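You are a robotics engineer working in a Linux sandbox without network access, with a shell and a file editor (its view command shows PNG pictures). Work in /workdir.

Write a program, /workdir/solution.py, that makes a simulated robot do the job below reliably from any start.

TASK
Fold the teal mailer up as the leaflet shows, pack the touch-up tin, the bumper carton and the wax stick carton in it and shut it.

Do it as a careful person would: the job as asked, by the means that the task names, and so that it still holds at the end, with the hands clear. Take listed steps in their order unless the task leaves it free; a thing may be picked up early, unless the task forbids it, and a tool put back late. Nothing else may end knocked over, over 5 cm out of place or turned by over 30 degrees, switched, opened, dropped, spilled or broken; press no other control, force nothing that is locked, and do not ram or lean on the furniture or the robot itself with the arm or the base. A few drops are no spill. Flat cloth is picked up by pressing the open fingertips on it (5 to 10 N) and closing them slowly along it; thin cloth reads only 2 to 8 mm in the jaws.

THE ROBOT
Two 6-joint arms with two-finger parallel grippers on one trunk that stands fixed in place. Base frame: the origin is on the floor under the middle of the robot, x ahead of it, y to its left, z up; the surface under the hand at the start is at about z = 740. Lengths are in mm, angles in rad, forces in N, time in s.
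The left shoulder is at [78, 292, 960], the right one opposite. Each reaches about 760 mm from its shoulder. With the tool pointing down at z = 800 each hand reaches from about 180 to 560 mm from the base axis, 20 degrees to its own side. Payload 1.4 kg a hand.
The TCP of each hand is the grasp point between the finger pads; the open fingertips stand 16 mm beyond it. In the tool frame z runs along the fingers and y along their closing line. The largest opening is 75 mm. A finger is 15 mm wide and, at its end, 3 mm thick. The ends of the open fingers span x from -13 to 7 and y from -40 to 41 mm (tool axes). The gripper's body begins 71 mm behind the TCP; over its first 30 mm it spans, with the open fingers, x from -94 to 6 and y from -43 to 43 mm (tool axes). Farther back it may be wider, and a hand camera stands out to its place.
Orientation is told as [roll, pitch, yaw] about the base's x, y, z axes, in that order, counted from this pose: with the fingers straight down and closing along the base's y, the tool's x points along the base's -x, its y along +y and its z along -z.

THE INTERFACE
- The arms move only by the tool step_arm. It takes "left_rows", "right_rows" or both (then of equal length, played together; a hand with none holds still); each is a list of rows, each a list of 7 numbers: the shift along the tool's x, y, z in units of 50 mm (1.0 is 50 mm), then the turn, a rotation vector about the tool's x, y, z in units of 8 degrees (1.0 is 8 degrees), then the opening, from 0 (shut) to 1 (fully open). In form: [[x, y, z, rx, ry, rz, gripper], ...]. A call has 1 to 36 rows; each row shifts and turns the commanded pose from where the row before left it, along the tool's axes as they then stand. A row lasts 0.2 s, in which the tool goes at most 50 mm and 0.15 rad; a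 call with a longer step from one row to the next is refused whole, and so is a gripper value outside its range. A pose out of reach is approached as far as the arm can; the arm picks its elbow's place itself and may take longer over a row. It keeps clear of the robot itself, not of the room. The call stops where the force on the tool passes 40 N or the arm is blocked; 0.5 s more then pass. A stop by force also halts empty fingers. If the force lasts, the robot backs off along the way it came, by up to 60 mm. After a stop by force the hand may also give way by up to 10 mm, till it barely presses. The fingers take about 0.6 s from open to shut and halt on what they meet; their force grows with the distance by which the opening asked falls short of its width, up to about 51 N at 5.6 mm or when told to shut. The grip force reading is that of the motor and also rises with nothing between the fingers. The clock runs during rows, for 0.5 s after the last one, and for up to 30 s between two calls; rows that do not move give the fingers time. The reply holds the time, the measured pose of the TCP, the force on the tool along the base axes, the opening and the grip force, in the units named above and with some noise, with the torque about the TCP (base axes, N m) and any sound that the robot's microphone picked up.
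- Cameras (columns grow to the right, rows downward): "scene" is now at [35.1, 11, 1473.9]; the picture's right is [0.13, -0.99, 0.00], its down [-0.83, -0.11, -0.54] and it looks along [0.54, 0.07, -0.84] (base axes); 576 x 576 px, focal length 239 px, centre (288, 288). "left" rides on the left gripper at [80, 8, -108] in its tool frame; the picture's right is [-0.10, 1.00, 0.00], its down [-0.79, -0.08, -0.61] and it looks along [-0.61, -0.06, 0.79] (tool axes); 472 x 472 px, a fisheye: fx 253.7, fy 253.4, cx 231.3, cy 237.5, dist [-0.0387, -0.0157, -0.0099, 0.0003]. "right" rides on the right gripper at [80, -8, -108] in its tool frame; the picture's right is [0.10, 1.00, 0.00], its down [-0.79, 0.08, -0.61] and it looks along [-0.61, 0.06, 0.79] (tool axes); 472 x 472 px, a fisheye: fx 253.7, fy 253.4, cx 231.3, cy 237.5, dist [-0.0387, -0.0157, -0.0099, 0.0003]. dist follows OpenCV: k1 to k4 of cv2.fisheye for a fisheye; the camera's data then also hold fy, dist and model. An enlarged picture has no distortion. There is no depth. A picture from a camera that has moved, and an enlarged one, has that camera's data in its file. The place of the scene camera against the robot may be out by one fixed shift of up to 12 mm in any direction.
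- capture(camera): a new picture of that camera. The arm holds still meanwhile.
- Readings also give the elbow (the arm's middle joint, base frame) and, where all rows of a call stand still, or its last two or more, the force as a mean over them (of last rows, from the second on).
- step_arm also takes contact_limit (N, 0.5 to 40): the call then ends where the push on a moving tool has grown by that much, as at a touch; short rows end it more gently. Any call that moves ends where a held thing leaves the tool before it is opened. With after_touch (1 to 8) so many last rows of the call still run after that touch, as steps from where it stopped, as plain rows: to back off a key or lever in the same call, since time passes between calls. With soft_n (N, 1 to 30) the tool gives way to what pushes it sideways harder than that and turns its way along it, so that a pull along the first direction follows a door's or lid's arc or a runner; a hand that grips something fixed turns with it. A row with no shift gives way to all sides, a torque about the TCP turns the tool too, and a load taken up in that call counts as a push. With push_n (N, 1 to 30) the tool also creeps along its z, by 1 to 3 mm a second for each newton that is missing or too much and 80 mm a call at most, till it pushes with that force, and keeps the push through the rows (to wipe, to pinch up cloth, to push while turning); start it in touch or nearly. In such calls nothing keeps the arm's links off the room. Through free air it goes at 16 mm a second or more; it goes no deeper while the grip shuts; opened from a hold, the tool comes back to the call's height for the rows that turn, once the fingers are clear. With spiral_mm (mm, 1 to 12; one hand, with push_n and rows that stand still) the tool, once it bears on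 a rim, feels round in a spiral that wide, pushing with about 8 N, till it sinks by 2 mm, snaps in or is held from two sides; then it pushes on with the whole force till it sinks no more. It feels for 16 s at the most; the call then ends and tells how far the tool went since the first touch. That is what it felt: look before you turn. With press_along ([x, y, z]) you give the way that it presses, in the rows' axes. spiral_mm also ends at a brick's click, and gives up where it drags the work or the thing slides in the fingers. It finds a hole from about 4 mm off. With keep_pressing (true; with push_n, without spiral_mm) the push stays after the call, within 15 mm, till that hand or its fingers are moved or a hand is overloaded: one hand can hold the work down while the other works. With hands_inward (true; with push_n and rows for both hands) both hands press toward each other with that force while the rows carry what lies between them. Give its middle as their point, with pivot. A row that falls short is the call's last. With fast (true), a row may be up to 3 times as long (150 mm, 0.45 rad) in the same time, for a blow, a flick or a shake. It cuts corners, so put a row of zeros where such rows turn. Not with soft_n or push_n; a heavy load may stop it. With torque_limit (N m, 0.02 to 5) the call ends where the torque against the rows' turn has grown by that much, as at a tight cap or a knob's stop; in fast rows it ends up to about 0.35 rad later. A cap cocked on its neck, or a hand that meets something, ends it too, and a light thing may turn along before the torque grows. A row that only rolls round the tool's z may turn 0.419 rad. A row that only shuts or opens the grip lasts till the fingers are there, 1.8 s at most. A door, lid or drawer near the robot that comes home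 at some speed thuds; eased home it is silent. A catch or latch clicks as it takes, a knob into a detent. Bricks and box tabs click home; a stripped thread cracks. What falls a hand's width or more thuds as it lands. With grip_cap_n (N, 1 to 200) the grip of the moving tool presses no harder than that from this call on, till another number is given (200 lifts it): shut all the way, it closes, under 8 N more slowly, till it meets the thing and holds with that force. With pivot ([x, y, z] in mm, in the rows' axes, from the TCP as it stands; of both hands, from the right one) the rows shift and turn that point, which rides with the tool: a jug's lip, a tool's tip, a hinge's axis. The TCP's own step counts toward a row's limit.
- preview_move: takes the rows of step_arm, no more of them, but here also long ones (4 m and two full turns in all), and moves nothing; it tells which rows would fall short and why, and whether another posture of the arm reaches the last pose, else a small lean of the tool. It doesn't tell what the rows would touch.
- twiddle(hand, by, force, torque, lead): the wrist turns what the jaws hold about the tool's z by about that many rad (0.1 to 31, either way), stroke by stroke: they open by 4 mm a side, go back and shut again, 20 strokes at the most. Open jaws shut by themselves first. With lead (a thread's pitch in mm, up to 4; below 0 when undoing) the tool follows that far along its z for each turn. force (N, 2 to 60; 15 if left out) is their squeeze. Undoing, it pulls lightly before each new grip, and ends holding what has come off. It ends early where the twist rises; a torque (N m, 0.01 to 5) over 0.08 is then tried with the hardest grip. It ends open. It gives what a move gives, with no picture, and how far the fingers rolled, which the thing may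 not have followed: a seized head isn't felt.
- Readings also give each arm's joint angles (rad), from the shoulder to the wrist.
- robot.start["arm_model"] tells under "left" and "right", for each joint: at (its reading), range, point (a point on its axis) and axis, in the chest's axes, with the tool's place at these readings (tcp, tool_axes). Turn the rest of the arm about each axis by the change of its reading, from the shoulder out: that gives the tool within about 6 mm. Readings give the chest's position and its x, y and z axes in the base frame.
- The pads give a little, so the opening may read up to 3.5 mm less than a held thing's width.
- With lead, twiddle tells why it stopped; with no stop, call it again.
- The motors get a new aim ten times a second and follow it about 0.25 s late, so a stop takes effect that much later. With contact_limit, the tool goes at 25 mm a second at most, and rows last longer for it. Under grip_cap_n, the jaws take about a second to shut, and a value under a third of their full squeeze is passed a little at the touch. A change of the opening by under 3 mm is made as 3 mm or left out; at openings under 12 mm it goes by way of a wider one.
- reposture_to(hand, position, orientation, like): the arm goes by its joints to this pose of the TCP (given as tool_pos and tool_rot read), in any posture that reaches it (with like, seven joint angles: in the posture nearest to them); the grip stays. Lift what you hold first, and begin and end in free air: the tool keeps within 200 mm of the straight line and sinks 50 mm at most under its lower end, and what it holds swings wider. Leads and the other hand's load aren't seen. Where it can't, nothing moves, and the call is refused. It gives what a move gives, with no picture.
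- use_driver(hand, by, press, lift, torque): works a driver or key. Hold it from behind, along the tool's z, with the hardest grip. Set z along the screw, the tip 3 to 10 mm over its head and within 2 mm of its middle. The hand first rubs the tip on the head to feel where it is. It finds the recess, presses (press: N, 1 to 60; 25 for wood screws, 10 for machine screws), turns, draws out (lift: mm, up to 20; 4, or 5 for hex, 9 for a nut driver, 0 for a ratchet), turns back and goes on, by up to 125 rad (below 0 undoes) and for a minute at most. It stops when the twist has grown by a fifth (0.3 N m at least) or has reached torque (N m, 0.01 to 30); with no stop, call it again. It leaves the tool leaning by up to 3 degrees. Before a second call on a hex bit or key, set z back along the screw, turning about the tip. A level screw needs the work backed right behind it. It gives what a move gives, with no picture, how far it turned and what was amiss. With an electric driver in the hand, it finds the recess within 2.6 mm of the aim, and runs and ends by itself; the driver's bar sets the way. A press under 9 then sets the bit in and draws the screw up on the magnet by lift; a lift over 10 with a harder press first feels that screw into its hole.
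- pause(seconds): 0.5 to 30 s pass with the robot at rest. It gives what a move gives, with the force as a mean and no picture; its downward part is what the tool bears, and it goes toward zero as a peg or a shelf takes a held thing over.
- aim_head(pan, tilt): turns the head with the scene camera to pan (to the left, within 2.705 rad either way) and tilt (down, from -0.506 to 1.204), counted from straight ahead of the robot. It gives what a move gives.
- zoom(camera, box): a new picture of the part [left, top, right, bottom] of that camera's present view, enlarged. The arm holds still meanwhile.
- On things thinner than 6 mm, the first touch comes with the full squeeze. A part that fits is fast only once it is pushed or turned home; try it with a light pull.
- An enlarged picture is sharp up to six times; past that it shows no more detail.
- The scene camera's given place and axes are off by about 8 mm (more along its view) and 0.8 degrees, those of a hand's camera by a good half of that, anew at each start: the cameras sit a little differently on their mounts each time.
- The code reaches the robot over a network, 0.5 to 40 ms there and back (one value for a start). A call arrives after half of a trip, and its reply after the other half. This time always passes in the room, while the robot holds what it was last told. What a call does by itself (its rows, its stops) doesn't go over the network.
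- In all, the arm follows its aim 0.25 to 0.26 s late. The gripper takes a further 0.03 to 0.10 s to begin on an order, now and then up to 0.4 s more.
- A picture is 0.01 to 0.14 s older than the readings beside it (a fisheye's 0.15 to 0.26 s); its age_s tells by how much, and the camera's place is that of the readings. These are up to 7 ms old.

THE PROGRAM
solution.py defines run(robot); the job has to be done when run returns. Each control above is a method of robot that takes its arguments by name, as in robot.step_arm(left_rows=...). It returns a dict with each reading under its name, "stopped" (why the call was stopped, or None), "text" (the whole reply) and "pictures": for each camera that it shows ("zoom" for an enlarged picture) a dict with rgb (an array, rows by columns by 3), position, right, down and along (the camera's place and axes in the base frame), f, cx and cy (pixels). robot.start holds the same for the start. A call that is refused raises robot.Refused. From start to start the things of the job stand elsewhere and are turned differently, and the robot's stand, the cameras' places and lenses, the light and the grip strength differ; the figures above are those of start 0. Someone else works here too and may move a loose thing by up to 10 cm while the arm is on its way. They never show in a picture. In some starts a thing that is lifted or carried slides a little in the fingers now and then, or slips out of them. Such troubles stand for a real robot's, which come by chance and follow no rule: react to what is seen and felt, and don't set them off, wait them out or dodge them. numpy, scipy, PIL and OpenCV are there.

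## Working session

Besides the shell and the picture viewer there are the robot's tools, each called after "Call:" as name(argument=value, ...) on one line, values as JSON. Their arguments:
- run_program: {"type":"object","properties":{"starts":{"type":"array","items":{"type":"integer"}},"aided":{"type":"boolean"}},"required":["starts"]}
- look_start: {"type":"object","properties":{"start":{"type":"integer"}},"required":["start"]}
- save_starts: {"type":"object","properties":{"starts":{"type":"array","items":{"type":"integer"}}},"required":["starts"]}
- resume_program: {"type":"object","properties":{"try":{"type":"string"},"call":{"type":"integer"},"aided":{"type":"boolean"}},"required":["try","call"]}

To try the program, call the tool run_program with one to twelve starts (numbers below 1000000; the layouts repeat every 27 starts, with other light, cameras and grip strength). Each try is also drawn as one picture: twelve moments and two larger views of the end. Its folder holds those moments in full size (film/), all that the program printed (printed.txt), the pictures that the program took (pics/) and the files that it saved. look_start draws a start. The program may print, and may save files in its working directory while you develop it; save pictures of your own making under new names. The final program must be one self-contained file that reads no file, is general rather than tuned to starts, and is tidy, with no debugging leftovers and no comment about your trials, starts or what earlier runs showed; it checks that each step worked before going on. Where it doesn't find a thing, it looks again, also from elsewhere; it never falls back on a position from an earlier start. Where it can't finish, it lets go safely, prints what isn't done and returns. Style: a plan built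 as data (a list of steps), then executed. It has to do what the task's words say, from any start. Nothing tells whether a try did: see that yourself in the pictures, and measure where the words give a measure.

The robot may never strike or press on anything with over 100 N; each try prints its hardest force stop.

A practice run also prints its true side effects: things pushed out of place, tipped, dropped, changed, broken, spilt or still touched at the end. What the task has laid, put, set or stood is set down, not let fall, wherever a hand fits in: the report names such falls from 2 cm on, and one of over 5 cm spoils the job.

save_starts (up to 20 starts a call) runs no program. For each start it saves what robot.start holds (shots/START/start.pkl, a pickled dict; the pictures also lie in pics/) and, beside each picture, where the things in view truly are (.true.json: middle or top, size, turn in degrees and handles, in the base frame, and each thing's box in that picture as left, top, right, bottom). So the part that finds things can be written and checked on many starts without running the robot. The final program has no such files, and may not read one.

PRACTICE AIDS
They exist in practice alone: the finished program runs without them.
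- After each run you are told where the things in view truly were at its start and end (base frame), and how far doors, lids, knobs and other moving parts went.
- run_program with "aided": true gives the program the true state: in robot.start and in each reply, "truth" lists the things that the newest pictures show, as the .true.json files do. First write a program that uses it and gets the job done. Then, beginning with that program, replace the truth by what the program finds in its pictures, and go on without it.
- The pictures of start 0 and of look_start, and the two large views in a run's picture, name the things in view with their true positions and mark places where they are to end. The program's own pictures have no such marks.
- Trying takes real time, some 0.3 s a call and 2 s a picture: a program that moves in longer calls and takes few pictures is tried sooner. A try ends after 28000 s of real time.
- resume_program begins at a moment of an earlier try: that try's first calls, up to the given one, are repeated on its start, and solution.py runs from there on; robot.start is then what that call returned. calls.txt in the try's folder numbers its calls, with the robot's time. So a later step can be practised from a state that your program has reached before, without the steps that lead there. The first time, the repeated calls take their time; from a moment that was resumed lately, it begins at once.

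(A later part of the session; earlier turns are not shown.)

```bash
cd /workdir && cat src/6_things.py
```

```text
# ---- Looking over the table ----

def survey(bot, attempt):
    """Looks over the table from the head; each further attempt holds the arms elsewhere and turns the head."""
    bot.go('both', (ASIDE, Way((330, 300, 330), aim(270, 45, 90)))[attempt % 2], frame=DESK, settle=3)
    if attempt:
        bot.take(bot.robot.aim_head(pan=(0, -.3, .3)[attempt % 3], tilt=1))
    return bot.head_view(vec(450, 0, TABLE), 220 if attempt else 190)


def loose_creases(bot):
    """The creases of the parts that have been worked on or raised, unless a latched side wall holds them fast."""
    moved = [name for name in CREASES if abs(bot.angles[name]) > 1 or name.endswith('wing') and not lies_flat(bot)]
    return [name for name in CREASES if name not in bot.fast() and any(hangs_on(other, name) for other in moved)]


def locate_mailer(bot, disturbed):
    """Finds the mailer from the head and then from both hands; gives the head's view."""
    loose, known = dict.fromkeys(loose_creases(bot) if disturbed else (), 6), dict(bot.angles)
    sides = [name for name in loose if name.endswith('outer')]
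    variants = [posture for name in sides for posture in postures(name, fine=False)]
    for attempt in range(3):
        head = survey(bot, attempt)
        rough = search(head, bot.angles, bot.mailer, 200, 180 if lies_flat(bot) else 60, variants)
        if rough is None:
            continue
        bot.place(bot.mailer if bot.mailer is not None and close(bot.mailer, rough, 30, 8) else rough)
        x, y = np.clip(bot.mailer[0, 3] - 70, 260, 380), bot.mailer[1, 3]
        bot.move({hand: [Way((max(200 - SIDE[hand] * y, 140), x, 180), aim(320, 8, 140), OPEN)] for hand in HANDS},
                 frame=DESK, settle=3)
        for creases in (sides, list(loose)):
            views = {hand: bot.view(hand) for hand in HANDS}
            bot.angles = rescan([head, *views.values()], bot.mailer, bot.angles, creases)
            found = [bot.observe(hand, view, loose, start=search(view, bot.angles, bot.mailer, 80, 15))
                     for hand, view in views.items()]
            bot.align_head(head)
        if all(found):
            return head
        bot.angles = dict(known)
    raise Trouble('the mailer is not to be seen')


def locate(bot, disturbed=False):
    """Finds the mailer, the leaflet and the things, wherever they are."""
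    view = locate_mailer(bot, disturbed)
    if bot.near_limit is None:
        reach = apply(bot.mailer, OUTLINE)[:, 0]
        bot.near_limit, bot.far_limit = reach.min(), max(find_leaflet(view) or 0, reach.max() + 10)
    bot.items = {}
    if len(bot.latched) == 2 and bot.angles['lid'] < 15 and bot.angles['tuck'] < 15:
        look_into_box(bot)
    for attempt in range(1, 4):
        missing = SIZES.keys() - bot.packed - bot.items.keys()
        bot.items.update({name: X for name in missing if (X := find_item(view, name)) is not None})
        if missing <= bot.items.keys():
            break
        view = survey(bot, attempt)


# ---- Sliding the blank ----

SHOULDER = {hand: vec(60, -300 * SIDE[hand]) for hand in HANDS}
SIDE_SPOTS = [(u, v) for u in (200, 220) for v in (-25, 0, 25)]
FLAT_SPOTS = [*itertools.product((40, 85, 130, 160, 200, 225), (-30, 0, 30)), (120, 185), (125, 90), (125, -85),
              *itertools.product((30, 70), (-95, 90, 150, 200, 260))]
WELL_ON_CARD = cv2.erode(AREAS.max(0), np.ones((17, 17))) > 0


def lies_flat(bot):
    return bot.angles['back'] < 8 and bot.angles['front'] < 8


def route(bot, goal):
    """The poses through which the blank slides to a goal without touching the leaflet."""
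    start = bot.mailer
    count = math.ceil(max(norm(goal[:2, 3] - start[:2, 3]) / 20, abs(wrap(yaw_of(goal) - yaw_of(start))) / 5, 2))
    poses = [blend(start, goal, t) for t in np.linspace(0, 1, count + 1)]
    for X in poses[1:-1] if lies_flat(bot) else ():
        X[0, 3] -= max(apply(X, OUTLINE)[:, 0].max() - bot.far_limit + 10, 0)
    return poses


def drag_spots(bot, poses):
    """Two points of the card on which the hands can bear all along the way, even if they slip; or None."""
    spots = np.array([(u * side, v, 0) for side in (1, -1) for u, v in (FLAT_SPOTS if lies_flat(bot) else SIDE_SPOTS)])
    tracks = np.array([apply(X, spots) for X in poses])
    slipped = spots + .3 * (tracks[-1] - tracks[0]) @ poses[-1][:3, :3]
    usable = WELL_ON_CARD[cell(slipped)] & (tracks[..., 0] > np.clip(bot.near_limit + 10, 270, 315)).all(0)
    cost = {}
    for hand in HANDS:
        reach = norm(tracks[..., :2] - SHOULDER[hand], axis=2)
        cost[hand] = np.where(usable & ((reach > 230) & (reach < 460)).all(0),
                              norm(tracks[..., :2] - (370, -150 * SIDE[hand]), axis=2).max(0), np.inf)
    apart = (tracks[:, :, None, 1] - tracks[:, None, :, 1]).min(0) > 260
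    total = np.where(apart, cost['left'][:, None] + cost['right'], np.inf)
    best = np.unravel_index(total.argmin(), total.shape)
    return dict(zip(HANDS, spots[list(best)])) if total[best] < np.inf else None


def drag(bot, poses, spots):
    """Two fingertips bear on the card and slide it through some poses."""
    def point(hand, X):
        return apply(inv(DESK) @ X, spots[hand]) * mirror(hand)

    def way(hand, X, height, force=(0, 0, 0), step=25):
        lean = 15 if bot.angles['back'] > 60 else 0  # away from the wings of an upright lid
        return Way(point(hand, X) + (0, 0, height), aim(315, lean, 180), 0, force, step=step)

    def pull(hand, X, Y):
        shift = point(hand, Y) - point(hand, X)
        return 2.5 * shift / max(norm(shift), 2) + press

    def move(path, settle=2):
        bot.move({hand: path(hand) for hand in HANDS}, frame=DESK, settle=settle)

    press, end = vec(0, 0, -6), poses[-1]
    move(lambda h: [way(h, bot.mailer, 70), way(h, bot.mailer, 35)])
    for hand in HANDS:
        bot.look(hand)
    move(lambda h: [way(h, bot.mailer, 8, step=10), way(h, bot.mailer, 2, press, 3)], settle=1)
    move(lambda h: [way(h, Y, 2, pull(h, X, Y), 8) for X, Y in itertools.pairwise(poses)])
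    forces = {hand: pull(hand, *poses[-2:]) for hand in HANDS}
    for _ in range(4):
        lag = {hand: -bot.miss(hand, DESK) * (1, 1, 0) for hand in HANDS}
        if max(map(norm, lag.values())) < 3.5:
            break
        forces = {hand: np.clip(forces[hand] + .15 * lag[hand], -6, 6) for hand in HANDS}
        move(lambda h: [way(h, end, 2, forces[h])])
    move(lambda h: [way(h, end, 2, press), way(h, end, 3), way(h, end, 12), way(h, end, 70)])
    bot.mailer, view = end, bot.view('left')
    travel = np.mean([norm(point(hand, end) - point(hand, poses[0])) for hand in HANDS])
    bot.observe('left', view, moved=3 + travel / 8, start=search(view, bot.angles, end, 80, 15))
    bot.look('right')


def slide_to(bot, goal):
    """Brings the blank to a place, in short hauls."""
    bot.site = goal
    for haul in range(16):
        if close(bot.mailer, goal, 7 + haul / 2, 2 + haul / 4):
            return
        poses = route(bot, goal)[:7]
        while (spots := drag_spots(bot, poses)) is None:
            if len(poses) < 3:
                raise Trouble('the hands find no hold on the card')
            poses.pop()
        drag(bot, poses, spots)
    raise Trouble('the card does not follow the fingers')


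def carry_back(bot):
    """Takes the mailer by its standing front wall and slides it back to its place."""
    def way(height, gap=None, **more):
        return Way((20, -56.4 - 20 * cos_sin(bot.angles['front'])[0], height), aim(0, 17, 180), gap, **more)

    hand = 'left' if 'left' in bot.latched else 'right'
    for _ in range(4):
        if close(bot.mailer, bot.site, 10, 3):
            return
        bot.go(hand, READY, way(170, 44), way(100), settle=2)
        bot.look(hand, {'front': 4})
        bot.go(hand, way(85), way(28, step=10), trim=1)
        bot.go(hand, way(28, 0), settle=6, grip_cap_n=12)
        if bot.arms[hand].gap < .5:
            raise Trouble('the front wall is not between the fingers')
        bot.go(hand, way(28, step=6), frame=bot.site, settle=2, trim=2)
        bot.go(hand, way(28, 30), frame=bot.site, settle=3, grip_cap_n=200)
        bot.go(hand, way(100, step=12), way(130, 44), frame=bot.site, settle=2)
        bot.mailer, view = bot.site, bot.view(hand)
        bot.observe(hand, view, {'front': 4}, moved=8, start=search(view, bot.angles, bot.site, 80, 15))
    raise Trouble('the card does not follow the fingers')


# ---- Moving the tin and the cartons ----

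WORK_ZONE = np.array([(x, y * side) for side in (1, -1) for x, y in ((150, 385), (440, 385), (560, 215), (640, 110))])
Grasp = namedtuple('Grasp', 'hand name frame lean')
PACK_LEAN = 31


def intrusion(point, zones):
    """How far a thing at this point comes into the room round any of the zones."""
    hulls = [cv2.convexHull(zone[:, :2].astype(np.float32)) for zone in zones]
    return max([cv2.pointPolygonTest(hull, (float(point[0]), float(point[1])), True) + 60 for hull in hulls] + [0])


def hand_for(bot, name):
    return 'left' if bot.items[name][1, 3] > (-60 if name == 'tin' else 60) else 'right'


def bearing(hand, point):
    return math.atan2(*(point[:2] - SHOULDER[hand])[::-1]) / DEG


def facing(point, azimuth):
    """A frame on the table whose v axis has this azimuth."""
    return flat(*point[:2], azimuth - 90)


def item_way(height, lean, gap=None, back=0, camera=270, **more):
    """A hand over the thing at a frame's origin, leaning along the frame's v axis."""
    return Way((0, 4 - back, height), aim(camera, lean, 90), gap, **more)


def box_site(bot):
    return flat(np.clip(bot.far_limit - 205, 400, 406), 0, -90)


def fits(bot, hand, frame, lean, height=5, camera=270, box=None):
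    """Whether a hand can come down at a frame, clear of the robot and of the mailer that stands, or will, at `box`."""
    box = bot.mailer if box is None and not lies_flat(bot) else box
    for z in (height, 75):
        corners = bot.arms[hand].parts_at(item_way(z, lean, back=z / 4, camera=camera), frame)
        if corners is None or box is not None and (
                np.abs(apply(inv(box), corners) - (0, 20, 150)) < (175, 100, 180)).all(1).any():
            return False
    return True


def grasp_for(bot, name, leans=(30, 15, 0, 42, -15), box=None):
    """A way to take a thing by its width, or None."""
    hand, X = hand_for(bot, name), bot.items[name]
    radial = bearing(hand, X[:2, 3])
    turns = (0, 25, -25, 50, -50) if name == 'tin' else sorted(wrap(yaw_of(X) - radial + vec(0, 180)), key=abs)
    grasps = (Grasp(hand, name, facing(X[:2, 3], radial + t), lean) for lean in leans for t in turns if abs(t) < 105)
    return next((grasp for grasp in grasps if fits(bot, hand, grasp.frame, grasp.lean, box=box)), None)


def glance(bot, hand, name, frame, way):
    """Looks at a thing from over the place where it was last seen; false if it has moved from there."""
    bot.go(hand, way, frame=frame, settle=3)
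    before, found = bot.items[name], find_item(bot.view(hand), name, bot.items[name])
    if found is None:
        raise Trouble(f'the {name} is gone from its place')
    bot.items[name] = found
    return norm(found[:2, 3] - before[:2, 3]) < 35


def check_grip(bot):
    hand, name, _, _ = bot.carried
    if not 12 < bot.arms[hand].gap < SIZES[name][1] + 6:
        bot.carried = None
        raise Trouble(f'the {name} is not in the fingers')


def pick(bot, grasp):
    """Takes a thing and lifts it a little; false if it does not lie as the grasp supposes."""
    hand, name, frame, lean = grasp
    bot.go(hand, item_way(130, lean, OPEN, 50), frame=frame, settle=0)
    for height in (75, 38):
        stayed = glance(bot, hand, name, frame, item_way(height, lean, OPEN, height / 4))
        twist = 0 if name == 'tin' else (yaw_of(bot.items[name]) - yaw_of(frame)) % 180 - 90
        if not stayed or abs(twist) > 20:
            return False
        frame = flat(*bot.items[name][:2, 3], yaw_of(frame) + twist)
    bot.go(hand, item_way(30, lean, min(SIZES[name][1] + 26, OPEN), step=10), item_way(5, lean, step=8),
           frame=frame, settle=2, trim=1)
    bot.go(hand, item_way(5, lean, 0), frame=frame, settle=7, grip_cap_n=25)
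    bot.carried = grasp._replace(frame=frame)
    bot.go(hand, item_way(45, lean, step=10), frame=frame, settle=2)
    check_grip(bot)
    return True


def set_down(bot, frame):
    """Sets the carried thing on the table."""
    hand, name, _, lean = bot.carried
    bot.go(hand, item_way(45, lean, step=18), frame=frame, settle=0)
    check_grip(bot)
    bot.go(hand, item_way(4, lean, step=6), frame=frame, settle=2)
    bot.go(hand, item_way(4, lean, min(SIZES[name][1] + 20, OPEN)), frame=frame, settle=3, grip_cap_n=200)
    bot.carried, bot.items[name] = None, frame @ pose(turn('z', 90))
    bot.go(hand, item_way(40, lean, back=10, step=12), frame=frame, settle=0)


def free_spot(bot, hand, name, zones, lean, towed=False):
    """The nearest place on the table that is out of the way and within reach."""
    start, others = bot.items[name][:2, 3], [X[:2, 3] for other, X in bot.items.items() if other != name]
    zones = zones + [apply(bot.mailer, OUTLINE)]

    def cost(spot):
        room = min([norm(start + (spot - start) * t - other) * (1 if t == 1 else 1.4 if towed else 9)
                    for other in others for t in sweep(0, 1, 4)], default=999)
        stretch = max(norm(spot - SHOULDER[hand]) - (460 if towed else 520), 0) * (25 if towed else 3)
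        return norm(spot - start) + 20 * intrusion(spot, zones) + 40 * max(110 - room, 0) + stretch

    farthest = int(min(bot.far_limit - 65, 600))
    spots = [vec(x, -SIDE[hand] * y) for x in range(370, farthest, 20) for y in range(260, 461, 20)]
    for spot in sorted(spots, key=cost):
        frame = facing(spot, bearing(hand, spot))
        if fits(bot, hand, frame, lean) and fits(bot, hand, frame, PACK_LEAN, box=box_site(bot)):
            return frame
    raise Trouble(f'there is no free place for the {name}')


def rub(bot, hand, top, start, end, ways):
    """A fingertip comes down on a thing of height `top` and slides it from one frame to another.

    `ways` gives the hand's waypoint at the start and at the end, for a height and further options.
    """
    first, last = ways
    shift = end[:3, 3] - start[:3, 3]
    pull = 2 * shift / max(norm(shift), 1) + (0, 0, -6)
    bot.go(hand, first(top + 15), first(top + 7, step=5), frame=start, trim=2)
    bot.go(hand, first(top, step=3), first(top, force=(0, 0, -3)), first(top, force=(0, 0, -6)), frame=start, settle=2)
    bot.go(hand, first(top, force=pull @ start[:3, :3] * mirror(hand)), frame=start, settle=0)
    bot.go(hand, last(top, force=pull @ end[:3, :3] * mirror(hand), step=10), last(top + 1), last(top + 25), frame=end)


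def tow(bot, hand, name, zones):
    """Draws a thing that is too far off for a grasp nearer, under a fingertip."""
    def leaning(angle):
        return lambda height, back=4, **more: item_way(height, angle, 0, back, camera, **more)

    def far_half(azimuth):  # a finger on the near half would roll it over
        return facing(bot.items[name][:2, 3] + 6 * cos_sin(azimuth), azimuth)

    top, radial = SIZES[name][2], bearing(hand, bot.items[name][:2, 3])
    options = [(radial + SIDE[hand] * aside, lean, camera) for aside in (0, 20, 40) for camera in (0, 270)
               for lean in (30, 40, 46) if fits(bot, hand, far_half(radial + SIDE[hand] * aside), lean, top, camera)]
    if lies_flat(bot):  # leaning further, the fingertip slides off
        options = [option for option in options if option[1] <= 40] + [(radial, 40, 0)]
    if not options:
        raise Trouble(f'the {name} is out of reach')
    (azimuth, lean, camera), spot = options[0], free_spot(bot, hand, name, zones, 30, towed=True)
    far = leaning(lean)
    bot.go(hand, ASIDE, frame=DESK, settle=0)
    bot.go(hand, far(140, 110), frame=far_half(azimuth), settle=0)
    for _ in range(3):
        if glance(bot, hand, name, far_half(azimuth), far(90, 66)):
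            break
    rub(bot, hand, top, far_half(azimuth), spot, (far, leaning(30)))
    bot.go(hand, leaning(30)(130, 50), frame=spot, settle=0)


def put_aside(bot, name, zones):
    """Moves a thing to a free place outside the zones."""
    hand, grasp = hand_for(bot, name), grasp_for(bot, name)
    bot.go(OTHER[hand], ASIDE, frame=DESK, settle=0)
    if grasp is None:
        tow(bot, hand, name, zones)
        return locate(bot)
    spot = free_spot(bot, hand, name, zones, grasp.lean)
    if pick(bot, grasp):
        set_down(bot, spot)
        glance(bot, hand, name, spot, item_way(75, grasp.lean, OPEN, 19))
        bot.go(hand, item_way(130, grasp.lean, back=50), frame=spot, settle=0)


def misplaced(bot, zones, fetch=False):
    """The things that lie in the zones, the deepest first, and with `fetch` those that could not be packed from there."""
    depth = {name: intrusion(X[:2, 3], zones) for name, X in bot.items.items()}
    return [name for name in sorted(depth, key=depth.get, reverse=True)
            if depth[name] > 15 or fetch and grasp_for(bot, name, (PACK_LEAN,), box_site(bot)) is None]


def clear(bot, zones, fetch=False):
    """Moves the misplaced things aside, until a fresh look shows none."""
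    moved = False
    for _ in range(14):
        if names := misplaced(bot, zones, fetch):
            put_aside(bot, names[0], zones + [WORK_ZONE])
        elif moved:
            locate(bot)
        else:
            return
        moved = bool(names)
    raise Trouble('a thing stays in the way')


def square_up(bot):
    """Lays the flat blank square to the robot, between the table's edge and the leaflet, with free room round it."""
    goal = flat(max(min(np.clip(bot.near_limit + 28, 305, 328), bot.far_limit - 322), 285), 0, -90)
    clear(bot, [apply(X, OUTLINE) for X in route(bot, goal)[1:]])
    slide_to(bot, goal)
    clear(bot, [WORK_ZONE], fetch=True)


def make_space(bot):
    """Slides the blank away from the robot, now that its lid is off the table."""
    slide_to(bot, box_site(bot))


# ---- Packing ----

BERTHS = {'tin': (-53, 12), 'bumper carton': (9, 0), 'wax stick carton': (62, 12)}  # u in the box, and the hand's roll


def look_into_box(bot):
    """Notes which things lie in the box, and gives the points of them that show."""
    view = bot.head_view(apply(bot.mailer, (0, 0, 40)), 60)
    bot.align_head(view)
    found = {name: points for name in SIZES if (points := find_in_box(view, bot.mailer, name)) is not None}
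    bot.packed = set(found)
    return found


def put_in(bot, name):
    """Sets a thing down on the floor of the box; the hand rolls away from the nearer side wall."""
    for _ in range(5):
        if name not in bot.items:
            raise Trouble(f'the {name} is not to be seen')
        grasp = grasp_for(bot, name, (PACK_LEAN,))
        if grasp is None:
            put_aside(bot, name, [])
        elif pick(bot, grasp):
            break
    else:
        raise Trouble(f'the {name} cannot be taken')
    hand, width = grasp.hand, SIZES[name][1]
    u, roll = BERTHS[name][0] * SIDE[hand], BERTHS[name][1]
    level = aim(270, PACK_LEAN, 90)
    R, (c, s) = turn('y', -np.sign(u) * roll) @ level, cos_sin(roll)

    def way(height, gap=None, step=25):
        return Way((u - np.sign(u) * height * s / c, 7, 6 + width / 2 * s + height), R, gap, step=step)

    bot.go(hand, Way((215, -20, 45), level, step=18), settle=0)
    check_grip(bot)
    bot.go(hand, Way((190, -20, 100), level), Way((.7 * u, 0, 100), R, step=18), settle=3)
    check_grip(bot)
    bot.look(hand)
    bot.go(hand, way(80), way(28, step=10), trim=1)
    bot.go(hand, way(0, step=6), settle=2)
    bot.go(hand, way(0, width + 9), settle=3, grip_cap_n=200)
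    bot.carried = None
    del bot.items[name]
    bot.go(hand, way(30, step=10), way(90), READY, settle=2)


def pack(bot, name):
    """Puts a thing into the box and sees that it leaves room along the side walls for the lid's wings."""
    change_hold(bot, None)
    if name not in bot.packed:
        put_in(bot, name)
    for _ in range(3):
        points = look_into_box(bot).get(name)
        if points is None:
            raise Trouble(f'the {name} is not in the box')
        excess = max(points[:, 0].max() - 84, 0) + min(points[:, 0].min() + 84, 0)
        if abs(excess) < 4:
            return
        hand, (u, v) = 'right' if excess > 0 else 'left', points.mean(0)
        start, end = (bot.mailer @ pose(p=(x, v, 0)) for x in (u, u - excess - 4 * np.sign(excess)))

        def way(height, **more):
            return Way((0, 0, height), turn('y', -12) @ aim(270, PACK_LEAN, 90), 0, **more)

        bot.go(hand, way(110), frame=start)
        rub(bot, hand, SIZES[name][2] + 2 * HALF_CARD, start, end, (way, way))
        bot.go(hand, way(110), frame=end)
        bot.go(hand, READY)
```

```bash
cd /workdir && cat src/4_robot.py
```

```text
# ---- The arms ----

TIP = vec(2, 0, 16)  # the end of the shut fingers, in the tool's frame
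OPEN = 75
FINGERTIP = vec(5.3, 39, 14.6)  # the corner of an open finger that the hand's camera sees, and its outlines in pixels
FINGERTIP_OUTLINES = {-1: [(-19, 27), (-2.2, 1.3), (0, 0), (2.4, 1.5), (6.7, 17), (7.2, 40)],
                      1: [(0, 40), (-2.9, 8), (-2.3, 1.5), (0, 0), (2.3, 1.3), (22, 28.5)]}


class Chain:
    """The kinematics of an arm, with errors of its joints' readings (`bias`) and of its place (`shift`)."""

    def __init__(self, model, chest):
        self.joints = [i for i, (low, high) in enumerate(model['range']) if high > low]
        self.zero, self.limits, points, axes = (np.array(model[key])[self.joints]
                                                for key in ('at', 'range', 'point', 'axis'))
        self.points, self.axes = points + chest, axes / norm(axes, axis=1)[:, None]
        self.tool = pose(from_axes(model['tool_axes']), np.add(model['tcp'], chest))
        self.bias, self.shift = np.zeros(6), np.zeros(3)

    def span(self, below, above):
        """The readings between which the joints stay so many degrees from their stops, as read and in truth."""
        low, high = self.limits.T
        return low + below * DEG - np.minimum(self.bias, 0), high - above * DEG - np.maximum(self.bias, 0)

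    def forward(self, q):
        """The tool's pose, its Jacobian and a point on each joint's axis."""
        X, axes, points = pose(p=self.shift), [], []
        for axis, point, angle in zip(self.axes, self.points, q + self.bias - self.zero):
            axes.append(X[:3, :3] @ axis)
            points.append(apply(X, point))
            R = rotation(axis * angle)
            X = X @ pose(R, point - R @ point)
        X, axes, points = X @ self.tool, np.array(axes), np.array(points)
        return X, np.vstack([np.cross(axes, X[:3, 3] - points).T, axes.T]), points

    def inverse(self, goal, q, tip=(0, 0, 0), limited=True):
        """Joint angles for a pose and the error left. Out of reach, `tip` keeps its place and the tool leans."""
        low, high = self.span(vec(3, 3, 27, 3, 3, 3), 3) if limited else (q - 9, q + 9)
        q, weights = np.clip(q, low, high), vec(1, 1, 1, 40, 40, 40)
        for _ in range(60):
            X, J, _ = self.forward(q)
            error = np.r_[apply(goal, tip) - apply(X, tip), rotvec_of(goal @ inv(X))]
            J = np.vstack([J[:3] - skew(X[:3, :3] @ tip) @ J[3:], J[3:]]) * weights[:, None]
            for _ in range(4):
                step = np.linalg.solve(J.T @ J + np.eye(6), J.T @ (weights * error))
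                stuck = (q <= low) & (step < 0) | (q >= high) & (step > 0)
                if not stuck.any():
                    break
                J[:, stuck] = 0
            q = np.clip(q + step * min(1, .3 / (np.abs(step).max() + 1e-12)), low, high)
            if np.abs(step).max() < 1e-4:
                break
        return q, norm(np.r_[error[:3], error[3:] / DEG])


def hand_parts(hand, gap):
    """The gripper as convex bodies in the tool's frame."""
    side = -SIDE[hand]
    sections = [cuboid(xs, (gap / 2, gap / 2 + thickness), (z,)) for xs, thickness, z in
                (((-2, 5), 3, 16), ((-32, 6), 10, -28), ((-62, 6), 24, -57), ((-82, 6), 24, -57), ((-82, 6), 24, -71))]
    fingers = [np.vstack(sections[k:k + 2]) * (1, sign, 1) for sign in (1, -1) for k in (0, 1, 3)]
    body = [cuboid((-88, 5), (-43, 43), (-68, -88)), cylinder((-43.5, 0, -88), (-43.5, 0, -190), 29)]
    camera = [cylinder((-20, 0, -132), (85, 8 * side, -118), 6, 4),
              cuboid((-12, 12), (-12, 12), (-24, 0)) @ turn('y', -37.7).T + (80, 8 * side, -108)]
    return fingers + body, camera + [cuboid((-94, -65), (-13, 13), (-85, -112))]


class Way:
    """A waypoint of the right hand; the left hand takes its mirror image.

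    The tool's point `tip` goes to `at`, by `step` in a row at most. There the tool has the orientation `R` and the
    opening `gap` (None: as before) and exerts `force`, and the card's `creases` should have the given angles.
    """

    def __init__(self, at, R, gap=None, force=(0, 0, 0), tip=TIP, creases=None, step=25):
        self.at, self.R, self.gap, self.force, self.tip = vec(*at), R, gap, vec(*force), vec(*tip)
        self.creases, self.step = creases or {}, step

    def moved(self, shift, step=25):
        return Way(self.at + shift, self.R, self.gap, tip=self.tip, step=step)

    def of(self, hand):
        """The pose of the tip, the tip in the tool's frame and the force, for this hand."""
        across, tool = mirror(hand), vec(1, SIDE[hand], 1)
        return pose(across[:, None] * self.R * tool, self.at * across), self.tip * tool, self.force * across


class Arm:
    """One arm. Its soft joints are sent ahead of their goal by what friction, weight and the wanted force take."""

    STIFFNESS = vec(80, 80, 80, 12, 10, 10) * 1000  # N mm per rad

    def __init__(self, hand, start):
        self.hand, side = hand, -SIDE[hand]
        self.motors, self.chain = (Chain(start['arm_model'][hand], start['chest position']) for _ in range(2))
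        camera_axes = (-.097 * side, .995, 0), (-.787, -.077 * side, -.612), (-.609, -.06 * side, .791)
        self.mount = pose(from_axes(camera_axes), (80, 8 * side, -108))
        self.calibrated = False
        self.read(start)
        self.home = self.goal = self.q
        self.sent, self.opening, self.tip = self.now, self.gap, TIP
        self.lead, self.load = np.zeros(6), np.zeros(3)

    @property
    def now(self):
        return self.chain.forward(self.q)[0]

    @property
    def wanted(self):
        return self.chain.forward(self.goal)[0]

    def read(self, reply):
        R = Rotation.from_euler('xyz', reply[f'{self.hand}_tool_rot']).as_matrix() @ DOWNWARD
        rough = np.array(reply[f'{self.hand}_joint angles'])[self.motors.joints]
        self.q = self.motors.inverse(pose(R, reply[f'{self.hand}_tool_pos']), rough, limited=False)[0]
        self.gap = reply[f'{self.hand}_finger_gap']
        self.force, self.torque = vec(*reply[f'{self.hand}_wrist_force']), 1000 * vec(*reply[f'{self.hand}_torque'])

    def off_centre(self):
        """How far from the middle between the fingers the force on them acts, in the right hand's terms."""
        return np.cross(self.force, self.torque) @ self.now[:3, 1] * SIDE[self.hand] / (self.force @ self.force + 1)

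    def lag(self):
        """How far each joint trails its command when it turns down and when it turns up."""
        X, J, points = self.chain.forward(self.goal)
        torque = np.zeros(6)
        for centre, mass, n in ((apply(X, (-35, 0, -110)), 1, 6), (points[3], .6, 3), (points[2], .9, 2)):
            torque[:n] += mass * 9.81e-3 * np.sum(np.cross(centre - points, (0, 0, -1)) * J[3:].T, 1)[:n]
        friction = vec(8.2, 6.7, 9.4, 13.6, 14.7, 14.3) + vec(0, 2.6, 2.3, 7.7, 15.8, 0) * np.abs(torque)
        sag = vec(0, .6, .3, 3.5, 11.4, 0) * torque
        return (-friction - sag) / 1000, (friction - sag) / 1000

    def command(self):
        """The pose and the opening to send for the present goal."""
        X, J, _ = self.chain.forward(self.goal)
        torque = J.T @ np.r_[self.load, np.cross(X[:3, :3] @ self.tip, self.load)]
        q = np.clip(self.goal + self.lead + torque / self.STIFFNESS, *self.chain.span(.6, .6))
        return self.motors.forward(q)[0], self.opening

    def follow(self, X):
        """Takes a pose as the new goal and gives its command."""
        before, self.goal = self.goal, self.chain.inverse(X, self.goal, self.tip)[0]
        (low, high), lead = self.lag(), self.lead + 8 * (self.goal - before)
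        self.lead = np.where(self.goal > before, np.minimum(lead, high), np.maximum(lead, low))
        return self.command()

    def trim(self):
        """Gives a command that makes up for what the joints still miss of their goal."""
        error, (low, high) = self.goal - self.q, self.lag()
        lead = np.select([error > .0012, error < -.0012],
                         [np.maximum(self.lead + error, high), np.minimum(self.lead + error, low)], self.lead)
        self.lead = np.clip(lead, 2 * low, 2 * high)
        return self.command()

    def halt(self):
        """Takes the place where the arm has stopped as its goal."""
        self.goal, self.load = self.q, np.zeros(3)
        self.lead = self.motors.inverse(self.sent, self.q, limited=False)[0] - self.q

    def parts(self, q=None, gap=None):
        """The arm as convex bodies: those that its own camera sees, and the others, with the upper arm last."""
        X, J, points = self.chain.forward(self.q if q is None else q)
        seen, unseen = ([apply(X, part) for part in parts]
                        for parts in hand_parts(self.hand, self.gap if gap is None else gap))
        wrist, pitch_axis, yaw_axis = apply(X, (-43.5, 0, -185)), J[3:, 3], J[3:, 4]
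        out = yaw_axis * np.sign((wrist - points[3]) @ yaw_axis)
        return seen, unseen + [cylinder(wrist + 32 * out, wrist + 92 * out, 36) + 6 * X[:3, 2],
                               cylinder(wrist - 45 * out, wrist + 45 * out, 25),
                               cylinder(points[3] - 33 * pitch_axis, points[3] + 33 * pitch_axis, 33),
                               cylinder(points[2], points[3], 30), cylinder(points[1], points[2], 35)]

    def parts_at(self, way, frame):
        """The corners of the forearm and hand at a waypoint; None if that is out of reach or too near the stand."""
        X, tip, _ = way.of(self.hand)
        q, error = self.chain.inverse(frame @ X @ pose(p=-tip), self.home, tip)
        corners = np.vstack(sum(self.parts(q, OPEN), [])[:-1])
        return corners if error < 1 and not ((corners[:, 0] < 197) & (corners[:, 2] < 920)).any() else None

    def calibrate(self, picture):
        """Corrects the camera's place on the hand by where it shows the open fingertips."""
        view, side = View(picture, self.mount), -SIDE[self.hand]
        shade = np.log(cv2.GaussianBlur(view.rgb[..., 1].astype(np.float32), (0, 0), .6) + 10)
        tips, pixels, clearness = np.array([FINGERTIP * (1, sign, 1) for sign in (-1, 1)]), [], []
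        for sign, pixel in zip((-1, 1), view.pixels(tips)):
            points, normals = [], []
            for a, b in itertools.pairwise(np.array(FINGERTIP_OUTLINES[sign * side]) * (side, 1)):
                count = int(min(norm(b - a) / 2 + 3, 10))
                points += [a + (b - a) * (i + .5) / count for i in range(count)]
                normals += [(b - a)[::-1] * (side, -side) / norm(b - a)] * count
            for span, step in ((20, 1), (1, .1)):
                trials = pixel + np.array(list(itertools.product(np.arange(-span, span + .01, step), repeat=2)))
                edge = trials[:, None] + points
                rise = view.sample(shade, edge + normals) - view.sample(shade, edge - normals)
                score = np.clip(rise, -.2, .9).mean(1)
                pixel = trials[score.argmax()]
            pixels.append(pixel)
            clearness.append(score.max())
        fit = least_squares(lambda shift: (view.pixels(tips - shift) - pixels).ravel(), np.zeros(3))
        if min(clearness) > .25 and np.abs(fit.fun).max() < 1.5:
            self.mount, self.calibrated = pose(p=fit.x) @ self.mount, True


# ---- The robot and what it knows ----

class Bot:
    """Moves and looks. A Kalman filter holds the errors of the mailer's place (3) and of each arm (6 + 3)."""

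    def __init__(self, robot):
        self.robot = robot
        self.arms = {hand: Arm(hand, robot.start) for hand in HANDS}
        for hand, arm in self.arms.items():
            arm.calibrate(robot.start['pictures'][hand])
        self.head_error = np.eye(4)
        self.errors = np.zeros(21)
        self.covariance = np.diag(np.r_[1, 1, .01, np.tile(np.r_[vec(.7, 1, 1, 3, 3, 4) * DEG, 6, 4, 3], 2)] ** 2)
        self.mailer, self.angles = None, dict.fromkeys(CREASES, 0.)
        self.site = None  # where the mailer is to lie
        self.near_limit = self.far_limit = None  # the table is known to be free between these distances
        self.items, self.packed, self.latched = {}, set(), set()
        self.hold = self.carried = None
        self.clicks = 0

    def where(self, hand):
        """The hand's tip in the mailer's frame, in the right hand's terms."""
        arm = self.arms[hand]
        return apply(inv(self.mailer) @ arm.now, arm.tip) * mirror(hand)

    def miss(self, hand, frame=None):
        """How far the hand's tip is from its goal, in the right hand's terms."""
        arm, frame = self.arms[hand], self.mailer if frame is None else frame
        return (apply(arm.now, arm.tip) - apply(arm.wanted, arm.tip)) @ frame[:3, :3] * mirror(hand)

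    def angle(self, hand, crease):
        return self.angles[crease if crease in PANELS else f'{hand} {crease}']

    def shape(self, hand, panel, **creases):
        """The pose of a panel in the right hand's terms, with some creases at other angles than now."""
        name, = sided(hand, {panel: None})
        flip = pose(np.diag(mirror(hand)))
        return flip @ fold({**self.angles, **sided(hand, creases)})[name] @ flip

    def take(self, reply):
        self.clicks += str(reply.get('heard')).count('click')
        for arm in self.arms.values():
            arm.read(reply)

    def wait(self, seconds):
        self.take(self.robot.pause(seconds=seconds))

    def go(self, hand, *ways, **how):
        """Moves one hand, or 'both' alike, through waypoints."""
        self.move({h: ways for h in HANDS if hand in (h, 'both')}, **how)

    def move(self, paths, frame=None, settle=1, trim=0, **options):
        """Moves the hands through their waypoints in step, rests for `settle` rows and trims up to `trim` times."""
        frame, commands = self.mailer if frame is None else frame, {hand: [] for hand in paths}
        for ways in zip(*paths.values()):
            legs, rows = [], 1
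            for hand, way in zip(paths, ways):
                arm = self.arms[hand]
                X, arm.tip, force = way.of(hand)
                start, end = arm.wanted @ pose(p=arm.tip), frame @ X
                rows = max(rows, math.ceil(norm(end[:3, 3] - start[:3, 3]) / way.step - .01),
                           math.ceil(norm(rotvec_of(inv(start) @ end)) / DEG / 6 - .01))
                legs.append((arm, start, end, arm.opening if way.gap is None else way.gap, frame[:3, :3] @ force))
                self.angles.update(sided(hand, way.creases))
            for arm, start, end, gap, force in legs:
                openings, loads = sweep(arm.opening, gap, rows), sweep(arm.load, force, rows)
                for t, opening, load in zip(sweep(0, 1, rows), openings, loads):
                    arm.opening, arm.load = opening, load
                    commands[arm.hand].append(arm.follow(blend(start, end, t) @ pose(p=-arm.tip)))
        self.send({hand: rows + rows[-1:] * settle for hand, rows in commands.items()}, **options)
        for _ in range(trim):
            if astray := [hand for hand in paths if norm(self.miss(hand, frame)) > 1]:
                self.send({hand: [self.arms[hand].trim()] * 2 for hand in astray})

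    def send(self, commands, **options):
        """Plays equally long lists of commanded poses and openings, as rows that the robot accepts."""
        done, count = 0, len(next(iter(commands.values())))
        while done < count:
            rows, sent, numbers = {h: [] for h in commands}, {h: [self.arms[h].sent] for h in commands}, []
            while done < count and len(numbers) < 36:
                moves = {hand: inv(sent[hand][-1]) @ commands[hand][done][0] for hand in commands}
                parts = math.ceil(max(max(norm(X[:3, 3]) / 49, norm(rotvec_of(X)) / .148, .1) for X in moves.values()))
                for hand, X in moves.items():
                    shift, twist = X[:3, 3] / parts, rotvec_of(X) / parts
                    sent[hand].append(sent[hand][-1] @ pose(rotation(twist), shift))
                    opening = np.clip(commands[hand][done][1] / OPEN, 0, 1)
                    rows[hand].append(np.r_[shift / 50, twist / (8 * DEG), opening].tolist())
                numbers.append(done)
                done += parts == 1
            reply = self.robot.step_arm(**{f'{hand}_rows': x for hand, x in rows.items()}, **options)
            self.take(reply)
            stop, fell_short, options = reply['stopped'] or '', self.note_sent(reply, sent), {}
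            if 'left the tool' in stop:  # card that springs from the fingers ends a call too, and slackens both arms
                done = min(numbers[int(re.search(r'row (\d+)', stop)[1]) - 1] + 1, count - 1)
                commands = {hand: commands.get(hand) or [arm.command()] * count for hand, arm in self.arms.items()}
            elif stop or fell_short:
                for hand in HANDS if stop else commands:
                    self.arms[hand].halt()
                raise Trouble('a hand was held up')

    def note_sent(self, reply, sent):
        """Keeps track of the pose that each arm was last told; true if a row fell short."""
        reports = {hand: re.search(r'row (\d+):.*?short by ([\d.]+) mm and ([\d.]+) rad',
                                   reply.get(f'{hand} hand out of reach, approached as far as the arm can', ''))
                   for hand in sent}
        last = min(int(report[1]) if report else len(sent[hand]) - 1 for hand, report in reports.items())
        for hand, report in reports.items():
            arm, (before, after) = self.arms[hand], sent[hand][last - 1:last + 1]
            if report and int(report[1]) == last:
                shift, twist = norm(after[:3, 3] - before[:3, 3]), norm(rotvec_of(inv(before) @ after)) + 1e-9
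                missing = float(report[2]) / shift if shift > 100 * twist else float(report[3]) / twist
                after = blend(before, after, max(1 - missing, 0))
            arm.sent = after
        if reply['stopped']:
            for arm in self.arms.values():
                arm.sent = arm.motors.forward(arm.q)[0]
        return any(reports.values())

    def reposture(self, hand, way, frame):
        """Sends an arm to a waypoint by its joints; whatever stopped it before, its command is then known again."""
        arm = self.arms[hand]
        X, arm.tip, arm.load = way.of(hand)
        arm.goal = arm.chain.inverse(frame @ X @ pose(p=-arm.tip), arm.home, arm.tip)[0]
        arm.lead = np.mean(arm.lag(), 0)
        sent, like = arm.command()[0], np.zeros(7)
        like[arm.motors.joints] = arm.goal
        orientation = Rotation.from_matrix(sent[:3, :3] @ DOWNWARD).as_euler('xyz')
        self.take(self.robot.reposture_to(hand=hand, position=sent[:3, 3].tolist(), orientation=orientation.tolist(),
                                          like=like.tolist()))
        arm.sent = sent

    def view(self, hand):
        """A new picture from a hand's camera."""
        arm, picture = self.arms[hand], self.robot.capture(camera=hand)['pictures'][hand]
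        if not arm.calibrated and arm.gap > OPEN - 1:
            arm.calibrate(picture)
        return View(picture, arm.now @ arm.mount, sum(self.arms[OTHER[hand]].parts(), []), arm.parts()[0])

    def head_view(self, centre, half_width):
        """A new enlarged picture from the head, of so many pixels to either side of a point."""
        whole = self.robot.capture(camera='scene')['pictures']['scene']
        u, v = View(whole, self.head_error @ camera_pose(whole)).pixels(centre)
        box = np.clip([u - half_width, v - half_width, u + half_width, v + half_width], 0, len(whole['rgb']))
        picture = self.robot.zoom(camera='scene', box=box.tolist())['pictures']['zoom']
        parts = [part for arm in self.arms.values() for part in sum(arm.parts(), [])]
        return View(picture, self.head_error @ camera_pose(picture), parts)

    def align_head(self, view):
        """Corrects the head camera's pose by where it shows the mailer."""
        spread = np.diag(np.repeat([12, DEG], 3) ** 2)
        fit = refine(view, inv(view.pose) @ self.mailer, spread, self.angles, self.slack())
        if agreement(fit) > .45:
            corrected = self.mailer @ inv(fit.pose)
            self.head_error, view.pose = corrected @ inv(view.pose) @ self.head_error, corrected

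    def slack(self):
        return {name: .5 if abs(angle) < 1 else 1 if name in self.fast() else 3 for name, angle in self.angles.items()}

    def fast(self):
        """The creases that latched side walls hold fast, with their angles."""
        held = {'outer': 90, 'top': 81, 'inner': 99, 'front ear': 90, 'back ear': 90, 'front': 89.5, 'back': 89}
        return {name: angle for hand in self.latched for name, angle in sided(hand, held).items()}

    def doubt(self, distance, angle):
        self.covariance[:3, :3] += np.diag(vec(distance, distance, angle * DEG) ** 2)

    def place(self, mailer):
        """Takes a rough pose for the mailer and forgets the last one."""
        self.mailer, self.covariance[:3], self.covariance[:, :3] = mailer, 0, 0
        self.doubt(15, 2)

    def look(self, hand, loose=(), moved=1.5, enough=.6):
        """Looks at the mailer with a hand's camera, and searches round it if it is not as expected."""
        if not self.observe(hand, self.view(hand), loose, moved, enough=enough):
            view, expected = self.view(hand), self.mailer
            found = search(view, self.angles, expected, 130, 30)
            seen = self.observe(hand, view, loose, 2 * moved, found, .75 * enough)
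            if not (seen and close(self.mailer, expected, 25, 8)):
                raise Trouble('the mailer is not as expected')

    def observe(self, hand, view, loose=(), moved=1.5, start=None, enough=.45):
        """Corrects the mailer's place, its creases and the arm's errors by a picture; false if they do not fit it.

        `loose` tells by how many degrees some creases may be off, and `moved` how far the mailer may have slid.
        """
        arm, slack = self.arms[hand], {**self.slack(), **sided(hand, dict(loose))}
        own = slice(3, 12) if hand == 'left' else slice(12, 21)
        self.doubt(moved, moved / 3)
        tool, J, _ = arm.chain.forward(arm.q)
        back = view.pose[:3, :3].T

        def twist_about(point):
            return np.block([[back, -back @ skew(view.pose[:3, 3] - point)], [0 * back, back]])

        H = np.zeros((6, 21))
        H[:, :3] = twist_about(self.mailer[:3, 3])[:, [0, 1, 5]]
        H[:, own] = -twist_about(tool[:3, 3]) @ np.c_[J, np.eye(6, 3)]
        backlash = twist_about(apply(tool, TIP)) * np.repeat([1.3, .4 * DEG], 3)
        spread = H @ self.covariance @ H.T + backlash @ backlash.T
        fit = best_fit(view, self.mailer, spread, self.angles, slack, start)
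        if agreement(fit) < enough:
            return False
        gain = self.covariance @ H.T @ inv(spread)
        change = gain @ fit.twist
        self.covariance -= gain @ (spread - fit.covariance) @ gain.T
        self.errors += change
        self.mailer = flat(*(self.mailer[:2, 3] + change[:2]), yaw_of(self.mailer) + change[2] / DEG)
        for each, part in zip(self.arms.values(), change[3:].reshape(2, 9)):
            each.chain.bias, each.chain.shift = each.chain.bias + part[:6], each.chain.shift + part[6:]
        # Whatever the filter leaves unexplained is taken up by the shift, so that the tip is right where it is now.
        arm.chain.shift = self.errors[own][6:].copy()
        arm.chain.shift += apply(self.mailer @ inv(arm.mount @ fit.pose), arm.tip) - apply(arm.now, arm.tip)
        self.angles.update({name: fit.angles[name] for name in CREASES
                            if slack[name] > 1 and fit.spread[name] < .7 * slack[name]})
        return True
```

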